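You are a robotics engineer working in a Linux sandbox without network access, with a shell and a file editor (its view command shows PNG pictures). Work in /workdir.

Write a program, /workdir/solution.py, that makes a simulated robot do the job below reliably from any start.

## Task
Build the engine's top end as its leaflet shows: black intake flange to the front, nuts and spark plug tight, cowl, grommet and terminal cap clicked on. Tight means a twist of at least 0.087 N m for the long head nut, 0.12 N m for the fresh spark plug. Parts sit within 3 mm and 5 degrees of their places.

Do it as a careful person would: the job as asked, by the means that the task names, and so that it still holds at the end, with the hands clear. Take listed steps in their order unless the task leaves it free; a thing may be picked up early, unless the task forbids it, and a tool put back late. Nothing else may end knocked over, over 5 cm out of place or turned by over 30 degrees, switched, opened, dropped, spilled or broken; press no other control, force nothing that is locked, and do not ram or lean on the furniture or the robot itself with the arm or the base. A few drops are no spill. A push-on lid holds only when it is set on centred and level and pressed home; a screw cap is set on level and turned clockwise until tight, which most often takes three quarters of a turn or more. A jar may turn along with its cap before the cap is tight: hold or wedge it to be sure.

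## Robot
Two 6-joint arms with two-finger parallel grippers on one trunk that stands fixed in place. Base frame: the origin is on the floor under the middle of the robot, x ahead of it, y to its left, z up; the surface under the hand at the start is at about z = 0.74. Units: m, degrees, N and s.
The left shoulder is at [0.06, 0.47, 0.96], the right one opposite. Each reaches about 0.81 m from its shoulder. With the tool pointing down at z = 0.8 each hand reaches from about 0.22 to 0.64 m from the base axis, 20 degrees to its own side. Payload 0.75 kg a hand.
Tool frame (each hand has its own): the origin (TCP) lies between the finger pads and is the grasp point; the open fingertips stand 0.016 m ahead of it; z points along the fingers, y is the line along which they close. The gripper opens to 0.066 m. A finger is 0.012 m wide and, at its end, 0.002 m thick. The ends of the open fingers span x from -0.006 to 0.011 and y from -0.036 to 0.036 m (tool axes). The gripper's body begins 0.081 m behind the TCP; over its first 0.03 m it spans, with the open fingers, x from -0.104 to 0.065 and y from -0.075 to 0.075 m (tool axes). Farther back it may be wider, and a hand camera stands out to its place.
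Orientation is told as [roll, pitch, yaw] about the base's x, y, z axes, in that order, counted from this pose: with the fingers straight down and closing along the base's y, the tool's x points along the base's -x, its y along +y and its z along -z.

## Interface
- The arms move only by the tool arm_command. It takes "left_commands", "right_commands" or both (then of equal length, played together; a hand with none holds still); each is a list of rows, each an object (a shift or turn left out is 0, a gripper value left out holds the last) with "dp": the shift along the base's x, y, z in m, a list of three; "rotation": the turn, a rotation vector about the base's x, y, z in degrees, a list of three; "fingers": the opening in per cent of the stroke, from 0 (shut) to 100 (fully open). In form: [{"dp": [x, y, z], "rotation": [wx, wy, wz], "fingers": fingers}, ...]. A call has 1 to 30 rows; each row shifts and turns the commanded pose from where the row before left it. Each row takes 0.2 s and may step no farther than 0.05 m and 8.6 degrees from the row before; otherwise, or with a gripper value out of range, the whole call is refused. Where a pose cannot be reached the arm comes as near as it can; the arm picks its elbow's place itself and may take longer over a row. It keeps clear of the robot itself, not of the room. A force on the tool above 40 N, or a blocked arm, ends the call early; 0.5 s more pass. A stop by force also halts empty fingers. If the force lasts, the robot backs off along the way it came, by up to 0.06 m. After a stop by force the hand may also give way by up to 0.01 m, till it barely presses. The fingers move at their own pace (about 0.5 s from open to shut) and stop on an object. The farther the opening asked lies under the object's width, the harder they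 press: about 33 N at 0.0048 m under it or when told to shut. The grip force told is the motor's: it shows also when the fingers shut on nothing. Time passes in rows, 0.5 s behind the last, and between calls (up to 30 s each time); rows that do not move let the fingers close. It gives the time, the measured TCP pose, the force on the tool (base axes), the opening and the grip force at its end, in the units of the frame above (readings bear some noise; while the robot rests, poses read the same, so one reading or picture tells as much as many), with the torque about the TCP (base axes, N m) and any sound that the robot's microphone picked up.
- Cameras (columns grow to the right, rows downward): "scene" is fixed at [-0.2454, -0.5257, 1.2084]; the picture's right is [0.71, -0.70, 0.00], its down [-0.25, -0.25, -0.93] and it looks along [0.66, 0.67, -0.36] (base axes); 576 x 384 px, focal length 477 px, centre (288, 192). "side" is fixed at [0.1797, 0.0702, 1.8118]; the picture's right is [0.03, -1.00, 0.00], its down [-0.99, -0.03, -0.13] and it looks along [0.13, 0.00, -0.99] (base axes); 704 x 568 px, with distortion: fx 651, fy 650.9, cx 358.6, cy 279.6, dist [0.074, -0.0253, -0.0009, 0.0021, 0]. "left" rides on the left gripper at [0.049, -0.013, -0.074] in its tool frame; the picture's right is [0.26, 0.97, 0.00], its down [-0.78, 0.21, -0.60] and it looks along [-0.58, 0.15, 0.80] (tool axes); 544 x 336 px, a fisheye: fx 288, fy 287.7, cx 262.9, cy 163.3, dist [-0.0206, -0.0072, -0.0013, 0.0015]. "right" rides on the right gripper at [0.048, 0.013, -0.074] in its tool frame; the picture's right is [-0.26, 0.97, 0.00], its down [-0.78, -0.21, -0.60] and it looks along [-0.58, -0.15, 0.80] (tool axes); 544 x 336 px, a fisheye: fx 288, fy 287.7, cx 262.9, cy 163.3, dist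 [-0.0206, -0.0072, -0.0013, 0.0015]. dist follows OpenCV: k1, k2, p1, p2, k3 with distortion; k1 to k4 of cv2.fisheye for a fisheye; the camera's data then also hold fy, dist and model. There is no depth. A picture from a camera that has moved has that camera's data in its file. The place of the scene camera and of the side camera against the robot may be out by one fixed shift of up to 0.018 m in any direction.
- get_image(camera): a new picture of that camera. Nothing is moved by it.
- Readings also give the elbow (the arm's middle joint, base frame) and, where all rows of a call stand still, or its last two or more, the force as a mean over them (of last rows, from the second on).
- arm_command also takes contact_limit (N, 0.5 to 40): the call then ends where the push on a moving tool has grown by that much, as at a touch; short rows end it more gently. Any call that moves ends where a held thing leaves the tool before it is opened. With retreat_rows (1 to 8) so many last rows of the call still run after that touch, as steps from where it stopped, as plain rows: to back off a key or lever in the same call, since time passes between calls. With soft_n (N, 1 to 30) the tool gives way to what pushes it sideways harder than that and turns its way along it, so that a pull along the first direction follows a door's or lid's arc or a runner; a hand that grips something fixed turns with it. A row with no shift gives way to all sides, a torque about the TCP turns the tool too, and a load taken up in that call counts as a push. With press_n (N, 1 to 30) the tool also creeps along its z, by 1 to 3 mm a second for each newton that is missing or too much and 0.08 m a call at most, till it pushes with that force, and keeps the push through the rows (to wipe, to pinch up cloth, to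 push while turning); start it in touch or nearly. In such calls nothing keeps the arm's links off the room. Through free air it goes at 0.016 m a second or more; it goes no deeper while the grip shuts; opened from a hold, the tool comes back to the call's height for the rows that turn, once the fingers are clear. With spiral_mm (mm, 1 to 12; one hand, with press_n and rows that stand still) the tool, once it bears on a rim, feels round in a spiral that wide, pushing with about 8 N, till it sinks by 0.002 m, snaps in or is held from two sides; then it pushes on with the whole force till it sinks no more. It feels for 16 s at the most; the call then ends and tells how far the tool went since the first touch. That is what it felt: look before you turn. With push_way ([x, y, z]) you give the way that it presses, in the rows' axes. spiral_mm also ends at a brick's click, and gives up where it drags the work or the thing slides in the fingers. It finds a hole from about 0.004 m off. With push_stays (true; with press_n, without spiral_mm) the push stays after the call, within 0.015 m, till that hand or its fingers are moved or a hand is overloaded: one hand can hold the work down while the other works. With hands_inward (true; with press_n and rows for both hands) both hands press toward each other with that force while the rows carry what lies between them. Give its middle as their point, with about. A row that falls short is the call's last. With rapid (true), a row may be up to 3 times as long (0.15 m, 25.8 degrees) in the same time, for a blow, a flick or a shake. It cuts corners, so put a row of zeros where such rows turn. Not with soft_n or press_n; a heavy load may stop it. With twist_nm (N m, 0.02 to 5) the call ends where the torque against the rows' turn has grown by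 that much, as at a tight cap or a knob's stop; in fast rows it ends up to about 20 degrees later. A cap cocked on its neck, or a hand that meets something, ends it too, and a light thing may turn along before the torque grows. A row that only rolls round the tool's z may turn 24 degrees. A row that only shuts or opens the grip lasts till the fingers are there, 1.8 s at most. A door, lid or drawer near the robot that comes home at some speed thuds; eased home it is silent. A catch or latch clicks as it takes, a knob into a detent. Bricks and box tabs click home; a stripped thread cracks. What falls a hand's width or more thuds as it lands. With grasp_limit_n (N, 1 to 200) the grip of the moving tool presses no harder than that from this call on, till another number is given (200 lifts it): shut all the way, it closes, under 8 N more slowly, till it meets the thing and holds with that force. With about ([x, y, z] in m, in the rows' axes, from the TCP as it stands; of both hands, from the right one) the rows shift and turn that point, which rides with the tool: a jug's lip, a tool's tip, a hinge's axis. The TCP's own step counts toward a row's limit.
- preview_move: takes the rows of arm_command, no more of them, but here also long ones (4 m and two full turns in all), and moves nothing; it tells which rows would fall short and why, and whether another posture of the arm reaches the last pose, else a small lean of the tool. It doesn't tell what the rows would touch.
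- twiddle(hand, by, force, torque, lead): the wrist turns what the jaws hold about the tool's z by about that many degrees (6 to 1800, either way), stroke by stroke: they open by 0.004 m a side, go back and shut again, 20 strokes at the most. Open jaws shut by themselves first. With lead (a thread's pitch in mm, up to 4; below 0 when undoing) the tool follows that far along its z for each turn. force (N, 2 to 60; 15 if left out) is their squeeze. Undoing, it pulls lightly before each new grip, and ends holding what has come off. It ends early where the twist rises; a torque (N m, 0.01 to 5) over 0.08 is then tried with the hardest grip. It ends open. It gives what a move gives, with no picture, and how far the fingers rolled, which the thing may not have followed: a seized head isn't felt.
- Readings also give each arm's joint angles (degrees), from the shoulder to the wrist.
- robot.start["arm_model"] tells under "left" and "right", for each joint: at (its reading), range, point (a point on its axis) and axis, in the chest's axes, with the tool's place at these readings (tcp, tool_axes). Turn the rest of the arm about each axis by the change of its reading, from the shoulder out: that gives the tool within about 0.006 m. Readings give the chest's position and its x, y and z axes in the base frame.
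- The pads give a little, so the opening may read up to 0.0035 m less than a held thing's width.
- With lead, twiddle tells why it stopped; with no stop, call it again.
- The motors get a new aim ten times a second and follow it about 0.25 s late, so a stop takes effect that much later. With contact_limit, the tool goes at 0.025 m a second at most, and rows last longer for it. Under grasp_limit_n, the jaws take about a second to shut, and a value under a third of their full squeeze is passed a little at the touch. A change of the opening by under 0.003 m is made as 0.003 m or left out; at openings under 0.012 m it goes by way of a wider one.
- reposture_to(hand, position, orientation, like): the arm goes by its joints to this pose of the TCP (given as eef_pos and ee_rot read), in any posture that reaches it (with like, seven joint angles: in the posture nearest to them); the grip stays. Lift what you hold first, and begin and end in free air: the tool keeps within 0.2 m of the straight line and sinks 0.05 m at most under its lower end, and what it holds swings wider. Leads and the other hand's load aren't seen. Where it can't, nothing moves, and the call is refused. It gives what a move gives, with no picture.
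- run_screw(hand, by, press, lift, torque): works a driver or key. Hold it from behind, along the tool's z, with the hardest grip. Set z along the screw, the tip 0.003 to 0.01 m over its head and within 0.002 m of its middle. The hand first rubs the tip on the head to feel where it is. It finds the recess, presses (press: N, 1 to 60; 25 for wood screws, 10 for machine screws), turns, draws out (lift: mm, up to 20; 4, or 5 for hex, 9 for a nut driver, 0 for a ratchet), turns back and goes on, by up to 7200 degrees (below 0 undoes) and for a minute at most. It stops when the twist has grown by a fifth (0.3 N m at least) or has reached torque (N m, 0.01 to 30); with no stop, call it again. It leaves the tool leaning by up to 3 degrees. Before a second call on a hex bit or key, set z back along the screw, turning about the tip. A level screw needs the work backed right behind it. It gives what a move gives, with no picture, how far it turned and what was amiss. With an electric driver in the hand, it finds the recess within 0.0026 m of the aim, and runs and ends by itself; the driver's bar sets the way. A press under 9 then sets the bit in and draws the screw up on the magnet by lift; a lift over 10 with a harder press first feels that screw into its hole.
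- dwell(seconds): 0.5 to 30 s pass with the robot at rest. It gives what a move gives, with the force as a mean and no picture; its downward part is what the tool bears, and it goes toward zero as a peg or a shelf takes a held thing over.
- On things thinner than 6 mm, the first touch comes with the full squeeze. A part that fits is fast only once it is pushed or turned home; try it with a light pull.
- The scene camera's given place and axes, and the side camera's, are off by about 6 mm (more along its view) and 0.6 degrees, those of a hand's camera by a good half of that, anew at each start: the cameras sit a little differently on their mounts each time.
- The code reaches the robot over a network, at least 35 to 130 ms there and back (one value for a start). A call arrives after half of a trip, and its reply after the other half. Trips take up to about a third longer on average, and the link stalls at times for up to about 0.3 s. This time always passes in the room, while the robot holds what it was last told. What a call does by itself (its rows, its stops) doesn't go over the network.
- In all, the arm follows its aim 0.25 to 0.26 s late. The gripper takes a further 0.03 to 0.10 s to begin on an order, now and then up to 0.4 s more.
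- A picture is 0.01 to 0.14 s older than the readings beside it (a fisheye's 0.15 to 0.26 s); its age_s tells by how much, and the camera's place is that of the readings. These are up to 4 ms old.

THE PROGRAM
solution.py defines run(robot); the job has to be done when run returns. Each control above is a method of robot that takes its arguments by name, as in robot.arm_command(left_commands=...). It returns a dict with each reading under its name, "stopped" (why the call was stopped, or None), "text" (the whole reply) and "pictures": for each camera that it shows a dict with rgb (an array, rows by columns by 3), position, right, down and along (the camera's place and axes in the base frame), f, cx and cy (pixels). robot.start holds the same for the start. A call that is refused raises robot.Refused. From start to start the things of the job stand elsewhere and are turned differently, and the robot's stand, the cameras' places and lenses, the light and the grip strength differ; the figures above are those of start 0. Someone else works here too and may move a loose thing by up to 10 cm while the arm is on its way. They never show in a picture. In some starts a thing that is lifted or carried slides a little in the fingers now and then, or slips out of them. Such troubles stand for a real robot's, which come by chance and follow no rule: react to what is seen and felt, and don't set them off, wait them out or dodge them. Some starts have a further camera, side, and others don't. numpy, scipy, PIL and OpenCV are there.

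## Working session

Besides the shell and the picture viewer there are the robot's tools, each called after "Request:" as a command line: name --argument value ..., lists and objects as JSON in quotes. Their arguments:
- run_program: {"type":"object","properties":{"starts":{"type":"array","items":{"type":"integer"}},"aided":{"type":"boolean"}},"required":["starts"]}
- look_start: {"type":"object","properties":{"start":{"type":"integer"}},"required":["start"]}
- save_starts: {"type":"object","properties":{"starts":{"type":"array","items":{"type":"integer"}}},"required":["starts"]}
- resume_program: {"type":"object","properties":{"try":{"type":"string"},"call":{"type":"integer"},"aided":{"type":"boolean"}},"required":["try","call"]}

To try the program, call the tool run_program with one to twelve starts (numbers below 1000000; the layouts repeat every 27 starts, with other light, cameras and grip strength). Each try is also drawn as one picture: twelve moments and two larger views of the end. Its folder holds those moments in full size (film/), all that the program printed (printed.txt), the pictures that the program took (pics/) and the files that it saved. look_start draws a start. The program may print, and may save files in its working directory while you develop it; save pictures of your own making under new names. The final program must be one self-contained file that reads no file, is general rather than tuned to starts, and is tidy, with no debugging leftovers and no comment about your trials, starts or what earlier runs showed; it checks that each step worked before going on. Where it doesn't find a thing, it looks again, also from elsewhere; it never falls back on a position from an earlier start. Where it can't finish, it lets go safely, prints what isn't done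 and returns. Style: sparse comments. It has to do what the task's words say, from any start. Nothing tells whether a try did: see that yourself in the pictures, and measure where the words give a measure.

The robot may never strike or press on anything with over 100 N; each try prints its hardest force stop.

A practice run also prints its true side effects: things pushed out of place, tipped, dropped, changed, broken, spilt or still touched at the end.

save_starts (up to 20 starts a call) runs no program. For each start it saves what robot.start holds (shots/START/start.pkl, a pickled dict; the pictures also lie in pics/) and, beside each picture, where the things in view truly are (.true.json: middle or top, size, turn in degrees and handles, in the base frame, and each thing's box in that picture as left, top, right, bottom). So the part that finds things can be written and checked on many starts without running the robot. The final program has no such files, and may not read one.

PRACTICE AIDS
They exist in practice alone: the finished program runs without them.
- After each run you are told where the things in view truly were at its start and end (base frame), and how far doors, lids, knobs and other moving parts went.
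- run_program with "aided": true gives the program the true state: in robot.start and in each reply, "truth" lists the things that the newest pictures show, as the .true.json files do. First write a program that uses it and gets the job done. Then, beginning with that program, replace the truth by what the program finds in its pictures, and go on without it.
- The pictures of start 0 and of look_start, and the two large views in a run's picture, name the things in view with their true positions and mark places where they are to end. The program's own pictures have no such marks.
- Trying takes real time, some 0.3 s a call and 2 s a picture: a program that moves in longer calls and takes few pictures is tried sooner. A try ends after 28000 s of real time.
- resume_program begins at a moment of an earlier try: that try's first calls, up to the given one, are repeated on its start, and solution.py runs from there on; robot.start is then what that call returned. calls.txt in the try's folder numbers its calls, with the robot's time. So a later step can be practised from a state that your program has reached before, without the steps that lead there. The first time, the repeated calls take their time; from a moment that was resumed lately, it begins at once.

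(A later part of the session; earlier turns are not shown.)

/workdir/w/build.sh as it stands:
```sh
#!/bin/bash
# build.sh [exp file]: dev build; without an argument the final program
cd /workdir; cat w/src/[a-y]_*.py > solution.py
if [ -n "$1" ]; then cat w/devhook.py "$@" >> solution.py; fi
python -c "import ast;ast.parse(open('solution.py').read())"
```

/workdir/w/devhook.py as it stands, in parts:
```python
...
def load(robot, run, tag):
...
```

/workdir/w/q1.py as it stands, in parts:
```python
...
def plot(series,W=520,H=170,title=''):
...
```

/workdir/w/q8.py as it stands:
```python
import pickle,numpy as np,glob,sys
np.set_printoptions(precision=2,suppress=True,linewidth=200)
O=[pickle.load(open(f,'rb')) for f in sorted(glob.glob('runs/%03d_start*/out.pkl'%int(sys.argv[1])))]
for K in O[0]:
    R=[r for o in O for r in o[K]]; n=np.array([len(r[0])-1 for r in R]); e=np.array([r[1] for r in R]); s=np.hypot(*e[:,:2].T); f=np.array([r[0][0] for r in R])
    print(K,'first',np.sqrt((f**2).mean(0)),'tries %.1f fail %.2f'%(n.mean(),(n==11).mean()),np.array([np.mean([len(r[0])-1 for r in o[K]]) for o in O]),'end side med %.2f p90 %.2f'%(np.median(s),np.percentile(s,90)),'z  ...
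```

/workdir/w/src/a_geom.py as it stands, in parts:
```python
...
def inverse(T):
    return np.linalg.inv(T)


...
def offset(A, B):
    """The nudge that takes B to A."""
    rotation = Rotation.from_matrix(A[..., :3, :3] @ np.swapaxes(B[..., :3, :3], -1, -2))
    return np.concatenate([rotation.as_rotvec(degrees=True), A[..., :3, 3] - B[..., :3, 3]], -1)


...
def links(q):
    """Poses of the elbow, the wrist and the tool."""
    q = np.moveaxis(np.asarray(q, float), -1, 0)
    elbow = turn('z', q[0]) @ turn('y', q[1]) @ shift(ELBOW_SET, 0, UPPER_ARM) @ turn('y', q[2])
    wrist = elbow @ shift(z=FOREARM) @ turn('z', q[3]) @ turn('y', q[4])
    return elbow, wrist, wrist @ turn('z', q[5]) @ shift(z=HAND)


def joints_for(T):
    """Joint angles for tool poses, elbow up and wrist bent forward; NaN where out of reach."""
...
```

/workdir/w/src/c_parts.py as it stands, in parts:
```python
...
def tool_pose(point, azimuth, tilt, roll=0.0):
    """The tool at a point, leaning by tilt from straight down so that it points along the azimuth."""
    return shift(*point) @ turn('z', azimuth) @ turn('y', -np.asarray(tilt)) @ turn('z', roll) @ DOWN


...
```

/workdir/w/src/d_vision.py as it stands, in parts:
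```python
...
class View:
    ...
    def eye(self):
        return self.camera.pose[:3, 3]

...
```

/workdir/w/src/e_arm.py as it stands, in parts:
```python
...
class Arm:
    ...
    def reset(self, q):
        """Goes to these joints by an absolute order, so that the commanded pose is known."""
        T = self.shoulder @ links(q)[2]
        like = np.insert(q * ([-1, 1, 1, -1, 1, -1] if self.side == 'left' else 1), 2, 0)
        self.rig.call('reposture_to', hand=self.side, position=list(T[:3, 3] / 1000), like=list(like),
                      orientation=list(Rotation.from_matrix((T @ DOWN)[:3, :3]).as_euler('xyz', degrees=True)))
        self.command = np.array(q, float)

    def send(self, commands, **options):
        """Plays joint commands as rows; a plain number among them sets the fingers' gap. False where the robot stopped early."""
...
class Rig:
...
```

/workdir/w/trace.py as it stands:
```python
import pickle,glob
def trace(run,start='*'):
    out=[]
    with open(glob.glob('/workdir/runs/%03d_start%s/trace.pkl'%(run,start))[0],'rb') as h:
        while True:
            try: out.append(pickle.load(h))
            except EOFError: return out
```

Request:
run_program --starts '[138,141,142]' --aided true

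```text
start 138: the program ran to its end; ended at 689 s after 816 calls; force stops 0; side effects: none; picture: runs/041_start138/film.png
truly, at the start (base frame, m): base gasket middle [0.305, 0.3, 0.756], turned -90.0 degrees; cylinder barrel middle [0.408, 0.139, 0.764], turned -94.0 degrees; copper head gasket middle [0.305, 0.21, 0.756], turned -90.0 degrees; cylinder head middle [0.503, 0.331, 0.754], turned -72.0 degrees; head washer middle [0.285, -0.129, 0.756], turned -90.0 degrees; head washer middle [0.285, -0.173, 0.756], turned -90.0 degrees; head washer middle [0.284, -0.23, 0.747], turned -76.0 degrees; head washer middle [0.285, -0.261, 0.756], turned -90.0 degrees; long head nut middle [0.369, -0.14, 0.748], turned -85.0 degrees; long head nut middle [0.349, -0.182, 0.745], turned 177.0 degrees; long head nut middle [0.424, -0.178, 0.748], turned -92.0 degrees; long head nut middle [0.225, -0.141, 0.748], turned -91.0 degrees; fresh spark plug middle [0.415, -0.12, 0.767], turned -90.0 degrees; red cowl middle [0.445, -0.248, 0.761], turned -81.0 degrees; cowl grommet middle [0.537, -0.063, 0.747], turned -108.0 degrees; terminal cap middle [0.63, -0.148, 0.749], turned 27.0 degrees
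truly, at the end (base frame, m): base gasket middle [0.305, 0.3, 0.756], turned -90.0 degrees; cylinder barrel middle [0.408, 0.139, 0.764], turned -94.0 degrees; copper head gasket middle [0.305, 0.21, 0.756], turned -90.0 degrees; cylinder head middle [0.503, 0.331, 0.754], turned -72.0 degrees; head washer middle [0.285, -0.129, 0.756], turned -90.0 degrees; head washer middle [0.285, -0.173, 0.756], turned -90.0 degrees; head washer middle [0.284, -0.23, 0.747], turned -76.0 degrees; head washer middle [0.285, -0.261, 0.756], turned -90.0 degrees; long head nut middle [0.369, -0.14, 0.748], turned -85.0 degrees; long head nut middle [0.349, -0.182, 0.745], turned 177.0 degrees; long head nut middle [0.424, -0.178, 0.748], turned -92.0 degrees; long head nut middle [0.225, -0.141, 0.748], turned -91.0 degrees; fresh spark plug middle [0.415, -0.12, 0.767], turned -90.0 degrees; red cowl middle [0.445, -0.248, 0.761], turned -81.0 degrees; cowl grommet middle [0.537, -0.063, 0.747], turned -108.0 degrees; terminal cap middle [0.63, -0.148, 0.749], turned 27.0 degrees

start 141: the program ran to its end; ended at 607 s after 730 calls; force stops 0; side effects: none; picture: runs/041_start141/film.png
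truly, at the start (base frame, m): base gasket middle [0.306, 0.257, 0.756], turned -88.0 degrees; cylinder barrel middle [0.534, 0.265, 0.764], turned -66.0 degrees; copper head gasket middle [0.305, 0.16, 0.756], turned -90.0 degrees; cylinder head middle [0.424, 0.289, 0.754], turned 166.0 degrees; head washer middle [0.285, -0.179, 0.756], turned -90.0 degrees; head washer middle [0.288, -0.21, 0.747], turned -88.0 degrees; head washer middle [0.286, -0.252, 0.747], turned -89.0 degrees; head washer middle [0.285, -0.296, 0.747], turned -77.0 degrees; long head nut middle [0.233, -0.061, 0.748], turned -127.0 degrees; long head nut middle [0.33, -0.17, 0.748], turned -79.0 degrees; long head nut middle [0.365, -0.179, 0.748], turned -85.0 degrees; long head nut middle [0.335, -0.29, 0.745], turned -144.0 degrees; fresh spark plug middle [0.415, -0.17, 0.767], turned -90.0 degrees; red cowl middle [0.416, -0.27, 0.761], turned -142.0 degrees; cowl grommet middle [0.527, -0.171, 0.747], turned -83.0 degrees; terminal cap middle [0.553, -0.264, 0.756], turned -97.0 degrees
truly, at the end (base frame, m): base gasket middle [0.306, 0.257, 0.756], turned -88.0 degrees; cylinder barrel middle [0.534, 0.265, 0.764], turned -66.0 degrees; copper head gasket middle [0.305, 0.16, 0.756], turned -90.0 degrees; cylinder head middle [0.424, 0.289, 0.754], turned 166.0 degrees; head washer middle [0.285, -0.179, 0.756], turned -90.0 degrees; head washer middle [0.288, -0.21, 0.747], turned -88.0 degrees; head washer middle [0.286, -0.252, 0.747], turned -89.0 degrees; head washer middle [0.285, -0.296, 0.747], turned -77.0 degrees; long head nut middle [0.233, -0.061, 0.748], turned -127.0 degrees; long head nut middle [0.33, -0.17, 0.748], turned -79.0 degrees; long head nut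 middle [0.365, -0.179, 0.748], turned -85.0 degrees; long head nut middle [0.335, -0.29, 0.745], turned -144.0 degrees; fresh spark plug middle [0.415, -0.17, 0.767], turned -90.0 degrees; red cowl middle [0.416, -0.27, 0.761], turned -142.0 degrees; cowl grommet middle [0.527, -0.171, 0.747], turned -83.0 degrees; terminal cap middle [0.553, -0.264, 0.756], turned -97.0 degrees

start 142: the program crashed; ended at 15 s after 17 calls; force stops 0; side effects: none; picture: runs/041_start142/film.png
truly, at the start (base frame, m): base gasket middle [0.403, 0.196, 0.756], turned -94.0 degrees; cylinder barrel middle [0.596, 0.061, 0.764], turned -140.0 degrees; copper head gasket middle [0.405, 0.11, 0.756], turned -90.0 degrees; cylinder head middle [0.55, 0.219, 0.754], turned 139.0 degrees; head washer middle [0.385, -0.229, 0.756], turned -90.0 degrees; head washer middle [0.382, -0.287, 0.747], turned -90.0 degrees; head washer middle [0.383, -0.326, 0.752], turned -89.0 degrees; head washer middle [0.385, -0.361, 0.756], turned -90.0 degrees; long head nut middle [0.449, -0.215, 0.745], turned -132.0 degrees; long head nut middle [0.344, -0.21, 0.748], turned -87.0 degrees; long head nut middle [0.439, -0.288, 0.748], turned -110.0 degrees; long head nut middle [0.476, -0.258, 0.748], turned -95.0 degrees; fresh spark plug middle [0.515, -0.22, 0.767], turned -90.0 degrees; red cowl middle [0.544, -0.314, 0.761], turned 2.0 degrees; cowl grommet middle [0.631, -0.183, 0.747], turned -55.0 degrees; terminal cap middle [0.672, -0.286, 0.756], turned -55.0 degrees
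truly, at the end (base frame, m): base gasket middle [0.403, 0.196, 0.756], turned -94.0 degrees; cylinder barrel middle [0.596, 0.061, 0.764], turned -140.0 degrees; copper head gasket middle [0.405, 0.11, 0.756], turned -90.0 degrees; cylinder head middle [0.55, 0.219, 0.754], turned 139.0 degrees; head washer middle [0.385, -0.229, 0.756], turned -90.0 degrees; head washer middle [0.382, -0.287, 0.747], turned -90.0 degrees; head washer middle [0.383, -0.326, 0.752], turned -89.0 degrees; head washer middle [0.385, -0.361, 0.756], turned -90.0 degrees; long head nut middle [0.449, -0.215, 0.745], turned -132.0 degrees; long head nut middle [0.344, -0.21, 0.748], turned -87.0 degrees; long head nut middle [0.439, -0.288, 0.748], turned -110.0 degrees; long head nut middle [0.476, -0.258, 0.748], turned -95.0 degrees; fresh spark plug middle [0.515, -0.22, 0.767], turned -90.0 degrees; red cowl middle [0.544, -0.314, 0.761], turned 2.0 degrees; cowl grommet middle [0.631, -0.183, 0.747], turned -55.0 degrees; terminal cap middle [0.672, -0.286, 0.756], turned -55.0 degrees
  r = _umath_linalg.det(a, signature=signature)
Traceback (most recent call last):
  File "solution.py", line 2156, in run
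    h = links(arm.q)[2]; go(arm, joints_for(shift(z=-6) @ h), centre=K[1])
                         ~~^^^^^^^^^^^^^^^^^^^^^^^^^^^^^^^^^^^^^^^^^^^^^^^
  File "solution.py", line 2128, in go
    arm.send([c]) if rows else arm.reset(c)
                               ~~~~~~~~~^^^
  File "solution.py", line 765, in reset
    orientation=list(Rotation.from_matrix((T @ DOWN)[:3, :3]).as_euler('xyz', degrees=True)))
                     ~~~~~~~~~~~~~~~~~~~~^^^^^^^^^^^^^^^^^^^^
  File "scipy/spatial/transform/_rotation.pyx", line 1159, in scipy.spatial.transform._rotation.Rotation.from_matrix
numpy.linalg.LinAlgError: SVD did not converge
```

```bash
cd /workdir; python w/q8.py 41; grep -h STOP runs/041*/log.txt | cut -c1-150 | head
```

```text
('all', False, 0) first [0.77 0.8  1.21] tries 5.0 fail 0.29 [5.5 4.5] end side med 0.92 p90 1.40 z -0.08 1.52 rot 0.28
('all', True, 0.25) first [0.71 0.68 0.68] tries 4.4 fail 0.17 [3.58 5.25] end side med 0.50 p90 1.23 z 0.07 1.01 rot 0.31
('few', False, 0, 2) first [0.71 0.72 1.12] tries 7.2 fail 0.46 [6.25 8.25] end side med 0.82 p90 1.57 z -0.30 1.31 rot 0.49
('few', True, 0, 2) first [0.78 0.75 1.12] tries 4.2 fail 0.17 [5.92 2.58] end side med 0.83 p90 1.34 z -0.35 1.06 rot 0.54
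('few', False, 0.25, 2) first [0.84 0.58 0.99] tries 4.6 fail 0.12 [3.5  5.67] end side med 0.74 p90 1.34 z 0.10 0.89 rot 0.53
('few', True, 0.25, 2) first [0.89 0.68 0.95] tries 4.2 fail 0.12 [6.  2.5] end side med 0.65 p90 1.35 z 0.13 1.24 rot 0.43
('few', True, 0.25, -1) first [0.95 0.52 1.05] tries 5.0 fail 0.25 [7.33 2.67] end side med 0.76 p90 1.26 z -0.56 1.13 rot 0.64
```

```bash
cd /workdir; cat > w/y5.py <<'EOF'


def run(robot):
    rig = Rig(robot); out = {}
    for arm in rig.arms: arm.reset(arm.parked)
    arm = rig.right; I = np.eye(6)
    q0 = joints_for(inverse(arm.shoulder) @ tool_pose((330, -230, 900), 40, 25))
    for mode in ('repo', 'rows'):
        for name, d in (('j5', .05 * I[5]), ('j0', .02 * I[0]), ('j4', .05 * I[4])):
            arm.reset(q0 - 40 * d); arm.reset(q0 - 10 * d); L = []
            for i in range(50):
                arm.reset(q0 + i * d) if mode == 'repo' else arm.send([q0 + i * d])
                L.append((arm.command.copy(), arm.q))
            out[mode, name] = np.array(L)
    arm.reset(arm.parked); pickle.dump(out, open('out.pkl', 'wb'))
EOF
w/build.sh w/y5.py; cat > w/q9.py <<'EOF'
exec(open('w/q1.py').read().split("if __name__")[0])
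O=pickle.load(open('runs/%03d_start135/out.pkl'%int(sys.argv[1]),'rb')); ims=[]
cols=[(0,0,0),(255,0,0),(0,160,0),(0,0,255),(200,0,200),(0,170,220)]
for k,L in O.items():
    i=np.arange(len(L))*1.; j=int(k[1][1]); ims.append(plot([(i,L[:,1,m]-L[0,1,m],cols[m],1) for m in range(6)]+[(i,L[:,0,j]-L[0,0,j],(170,170,170),0)],W=480,H=330,title=str(k)))
cv2.imwrite('w/a.png',np.vstack([np.hstack(ims[:3]),np.hstack(ims[3:])]))
EOF
```

```text
(no output)
```

Request:
run_program --starts '[135]' --aided true

```text
start 135: the program ran to its end; ended at 248 s after 315 calls; force stops 0; side effects: none; picture: runs/042_start135/film.png
truly, at the start (base frame, m): base gasket middle [0.305, 0.3, 0.756], turned -90.0 degrees; cylinder barrel middle [0.309, 0.404, 0.764], turned -166.0 degrees; copper head gasket middle [0.304, 0.21, 0.756], turned -88.0 degrees; cylinder head middle [0.531, 0.213, 0.754], turned 114.0 degrees; head washer middle [0.281, -0.141, 0.747], turned -85.0 degrees; head washer middle [0.285, -0.173, 0.756], turned -90.0 degrees; head washer middle [0.284, -0.205, 0.747], turned -88.0 degrees; head washer middle [0.285, -0.251, 0.751], turned -88.0 degrees; long head nut middle [0.427, -0.07, 0.748], turned -81.0 degrees; long head nut middle [0.264, -0.065, 0.748], turned -127.0 degrees; long head nut middle [0.351, -0.142, 0.748], turned -102.0 degrees; long head nut middle [0.319, -0.155, 0.748], turned -92.0 degrees; fresh spark plug middle [0.415, -0.12, 0.767], turned -90.0 degrees; red cowl middle [0.45, -0.223, 0.761], turned 48.0 degrees; cowl grommet middle [0.507, -0.106, 0.747], turned -97.0 degrees; terminal cap middle [0.56, -0.138, 0.756], turned -68.0 degrees
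truly, at the end (base frame, m): base gasket middle [0.305, 0.3, 0.756], turned -90.0 degrees; cylinder barrel middle [0.309, 0.404, 0.764], turned -166.0 degrees; copper head gasket middle [0.304, 0.21, 0.756], turned -88.0 degrees; cylinder head middle [0.531, 0.213, 0.754], turned 114.0 degrees; head washer middle [0.281, -0.141, 0.747], turned -85.0 degrees; head washer middle [0.285, -0.173, 0.756], turned -90.0 degrees; head washer middle [0.284, -0.205, 0.747], turned -88.0 degrees; head washer middle [0.285, -0.251, 0.751], turned -88.0 degrees; long head nut middle [0.427, -0.07, 0.748], turned -81.0 degrees; long head nut middle [0.264, -0.065, 0.748], turned -127.0 degrees; long head nut middle [0.351, -0.142, 0.748], turned -102.0 degrees; long head nut middle [0.319, -0.155, 0.748], turned -92.0 degrees; fresh spark plug middle [0.415, -0.12, 0.767], turned -90.0 degrees; red cowl middle [0.45, -0.223, 0.761], turned 48.0 degrees; cowl grommet middle [0.507, -0.106, 0.747], turned -97.0 degrees; terminal cap middle [0.56, -0.138, 0.756], turned -68.0 degrees
```

```bash
cd /workdir; python w/q9.py 42
```

```text
(no output)
```

View /workdir/w/a.png

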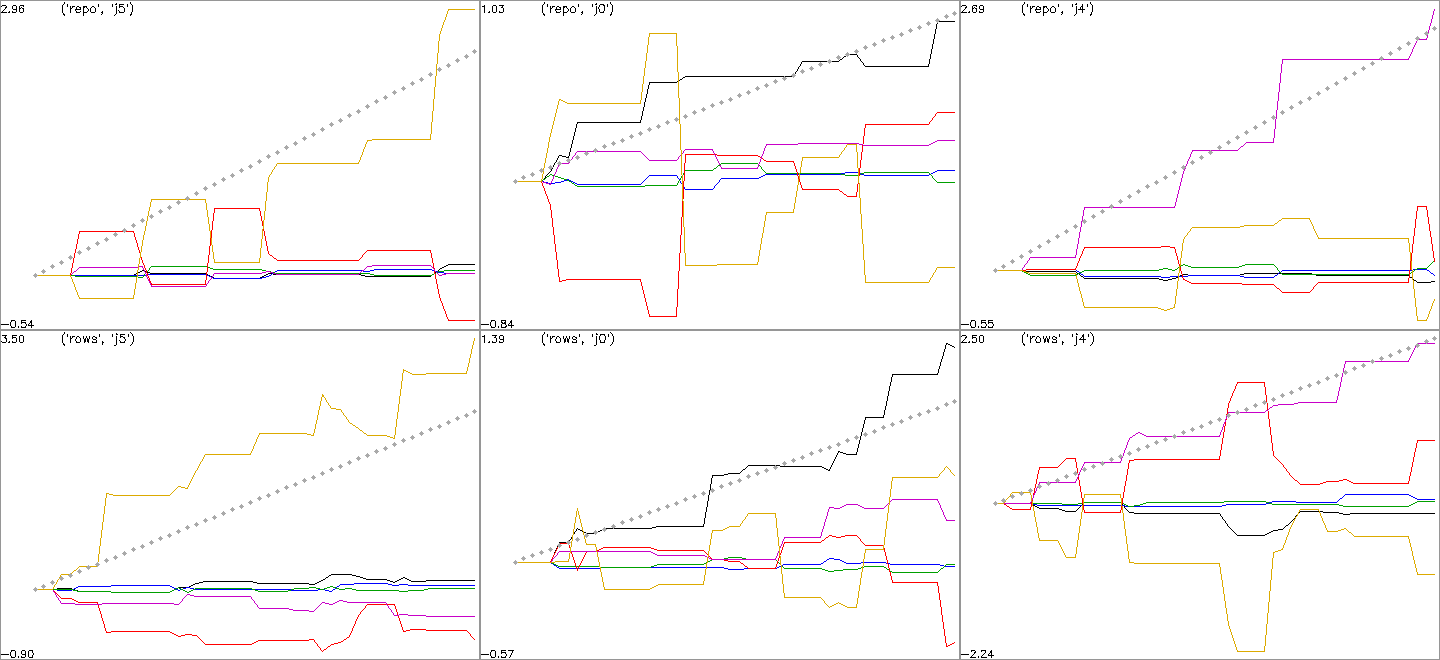

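```bash
cd /workdir; python - <<'EOF'
import numpy as np
exec(open('w/src/a_geom.py').read()); exec(open('w/trace.py').read())
np.set_printoptions(precision=2,suppress=True,linewidth=200)
T=trace(42); D=np.array([e['q']-np.delete(e['joints'],2)*([1]*6 if e['side']=='right' else [-1,1,1,-1,1,-1]) for e in T]); print('q - joints sd',D.std(0),D.mean(0))
for lo in (4,56,108):
  last=None; print()
  for i in range(lo,lo+50):
    e=T[i]
    if last is None or abs(e['q']-last).max()>.03:
        c=T[i+1]['before']; d=offset(links(e['q'])[2],links(T[lo]['q'])[2]); dc=offset(links(c)[2],links(T[lo+1]['before'])[2])
        print(i-lo,'q',e['q'],'moved',d,'asked',dc)
    last=e['q']
EOF
```

```text
q - joints sd [0.04 0.05 0.04 0.1  0.06 0.13] [ 0.02  0.    0.01 -0.04 -0.06  0.09]

0 q [ 42.03  -3.74 131.61  -2.13  27.57   3.83] moved [0. 0. 0. 0. 0. 0.] asked [0. 0. 0. 0. 0. 0.]
5 q [ 42.03  -3.74 131.6   -1.65  27.66   3.59] moved [ 0.15  0.25 -0.08 -0.7   0.4  -0.1 ] asked [ 0.08  0.07 -0.23  0.    0.    0.  ]
12 q [ 42.09  -3.74 131.6   -1.97  27.67   4.2 ] moved [ 0.15  0.25 -0.38 -0.6   0.3  -0.1 ] asked [ 0.19  0.16 -0.54  0.    0.    0.  ]
13 q [ 42.05  -3.72 131.71  -2.23  27.45   4.67] moved [ 0.21  0.17 -0.68 -0.2  -0.2  -0.5 ] asked [ 0.21  0.18 -0.59  0.    0.    0.  ]
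20 q [ 42.01  -3.77 131.69  -1.4   27.59   3.98] moved [ 0.43  0.48 -0.61 -1.1   0.4  -0.3 ] asked [ 0.32  0.27 -0.91  0.    0.    0.  ]
26 q [ 42.06  -3.75 131.66  -1.89  27.61   4.91] moved [ 0.43  0.48 -1.11 -0.7   0.1  -0.3 ] asked [ 0.42  0.35 -1.18  0.    0.    0.  ]
27 q [ 42.04  -3.69 131.63  -1.97  27.58   5.06] moved [ 0.43  0.48 -1.21 -0.4   0.1  -0.5 ] asked [ 0.44  0.37 -1.22  0.    0.    0.  ]
37 q [ 42.03  -3.7  131.64  -1.86  27.67   5.31] moved [ 0.51  0.67 -1.53 -0.7  -0.1  -0.6 ] asked [ 0.6   0.5  -1.68  0.    0.    0.  ]
45 q [ 42.1   -3.71 131.66  -2.36  27.57   6.45] moved [ 0.65  0.65 -2.18 -0.3  -0.2  -0.5 ] asked [ 0.73  0.61 -2.04  0.    0.    0.  ]
46 q [ 42.15  -3.71 131.67  -2.62  27.59   6.74] moved [ 0.58  0.59 -2.23 -0.3  -0.3  -0.5 ] asked [ 0.74  0.62 -2.08  0.    0.    0.  ]

0 q [ 41.92  -3.73 131.71  -1.78  27.44   3.6 ] moved [0. 0. 0. 0. 0. 0.] asked [0. 0. 0. 0. 0. 0.]
4 q [ 41.97  -3.74 131.75  -1.93  27.42   3.87] moved [-0.   0.  -0.1 -0.2  0.  -0.1] asked [ 0.    0.    0.08 -0.34  0.38  0.  ]
5 q [ 42.07  -3.73 131.73  -2.37  27.54   4.08] moved [-0.27 -0.1   0.08 -0.3  -0.3  -0.2 ] asked [ 0.    0.    0.1  -0.42  0.47  0.  ]
7 q [ 42.26  -3.75 131.68  -2.36  27.61   4.05] moved [-0.27 -0.1   0.28 -1.    0.7   0.1 ] asked [ 0.    0.    0.14 -0.59  0.66  0.  ]
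15 q [ 42.49  -3.69 131.69  -2.58  27.56   4.46] moved [-0.27 -0.1   0.28 -1.7   1.6  -0.2 ] asked [ 0.    0.    0.3  -1.26  1.41  0.  ]
19 q [ 42.53  -3.78 131.78  -1.63  27.62   3.1 ] moved [-0.2   0.09  0.96 -3.4   2.4  -0.3 ] asked [ 0.    0.    0.38 -1.6   1.79  0.  ]
23 q [ 42.53  -3.71 131.82  -1.63  27.51   3.11] moved [-0.2   0.09  0.96 -3.4   2.4  -0.8 ] asked [ 0.   -0.    0.46 -1.94  2.16  0.  ]
28 q [ 42.53  -3.69 131.76  -1.67  27.65   3.42] moved [-0.19  0.23  0.7  -3.4   2.3  -0.8 ] asked [ 0.    0.    0.56 -2.36  2.63  0.  ]
32 q [ 42.61  -3.69 131.76  -1.84  27.66   3.74] moved [-0.19  0.23  0.6  -3.6   2.5  -0.8 ] asked [ 0.    0.    0.64 -2.7   3.    0.  ]
37 q [ 42.66  -3.68 131.75  -1.88  27.66   3.81] moved [-0.19  0.23  0.6  -3.7   2.7  -0.8 ] asked [-0.    0.    0.74 -3.12  3.47  0.  ]
39 q [ 42.58  -3.69 131.76  -1.45  27.65   3.  ] moved [-0.19  0.23  1.   -3.9   2.8  -0.8 ] asked [ 0.    0.    0.78 -3.29  3.65  0.  ]
47 q [ 42.85  -3.66 131.7   -1.39  27.67   3.1 ] moved [-0.12  0.29  1.14 -4.9   4.3  -0.7 ] asked [ 0.    0.    0.94 -3.97  4.4   0.  ]

0 q [ 42.25  -3.62 131.74  -2.05  27.51   3.69] moved [0. 0. 0. 0. 0. 0.] asked [0. 0. 0. 0. 0. 0.]
4 q [ 42.25  -3.61 131.69  -2.03  27.65   3.67] moved [-0.06  0.08 -0.   -0.1  -0.1  -0.  ] asked [-0.14  0.15 -0.01 -0.45 -0.44 -0.29]
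10 q [ 42.17  -3.68 131.75  -1.81  28.16   3.31] moved [-0.39  0.46  0.1  -1.4  -1.5  -0.6 ] asked [-0.34  0.36 -0.01 -1.14 -1.1  -0.73]
21 q [ 42.22  -3.68 131.8   -2.14  28.51   4.01] moved [-0.64  0.77 -0.3  -2.3  -2.7  -1.4 ] asked [-0.72  0.76 -0.03 -2.4  -2.32 -1.51]
22 q [ 42.21  -3.67 131.78  -2.18  28.73   4.13] moved [-0.77  0.92 -0.4  -2.6  -3.2  -1.6 ] asked [-0.75  0.8  -0.03 -2.51 -2.43 -1.58]
28 q [ 42.23  -3.69 131.81  -2.19  28.82   4.15] moved [-0.84  1.   -0.4  -3.   -3.4  -1.8 ] asked [-0.96  1.02 -0.04 -3.2  -3.09 -2.  ]
32 q [ 42.23  -3.61 131.71  -2.27  29.65   4.22] moved [-1.42  1.55 -0.44 -4.4  -5.   -2.8 ] asked [-1.1   1.16 -0.04 -3.66 -3.54 -2.28]
36 q [ 42.2   -3.62 131.71  -2.17  29.65   4.02] moved [-1.42  1.55 -0.34 -4.4  -5.   -2.8 ] asked [-1.23  1.31 -0.05 -4.12 -3.98 -2.56]
47 q [ 42.13  -3.61 131.77  -1.4   29.85   3.19] moved [-1.41  1.95 -0.12 -5.8  -5.1  -3.5 ] asked [-1.61  1.71 -0.06 -5.39 -5.21 -3.3 ]
49 q [ 42.14  -3.67 131.84  -1.95  30.16   3.4 ] moved [-1.89  1.94  0.02 -6.2  -6.7  -3.9 ] asked [-1.68  1.78 -0.07 -5.62 -5.43 -3.44]
```

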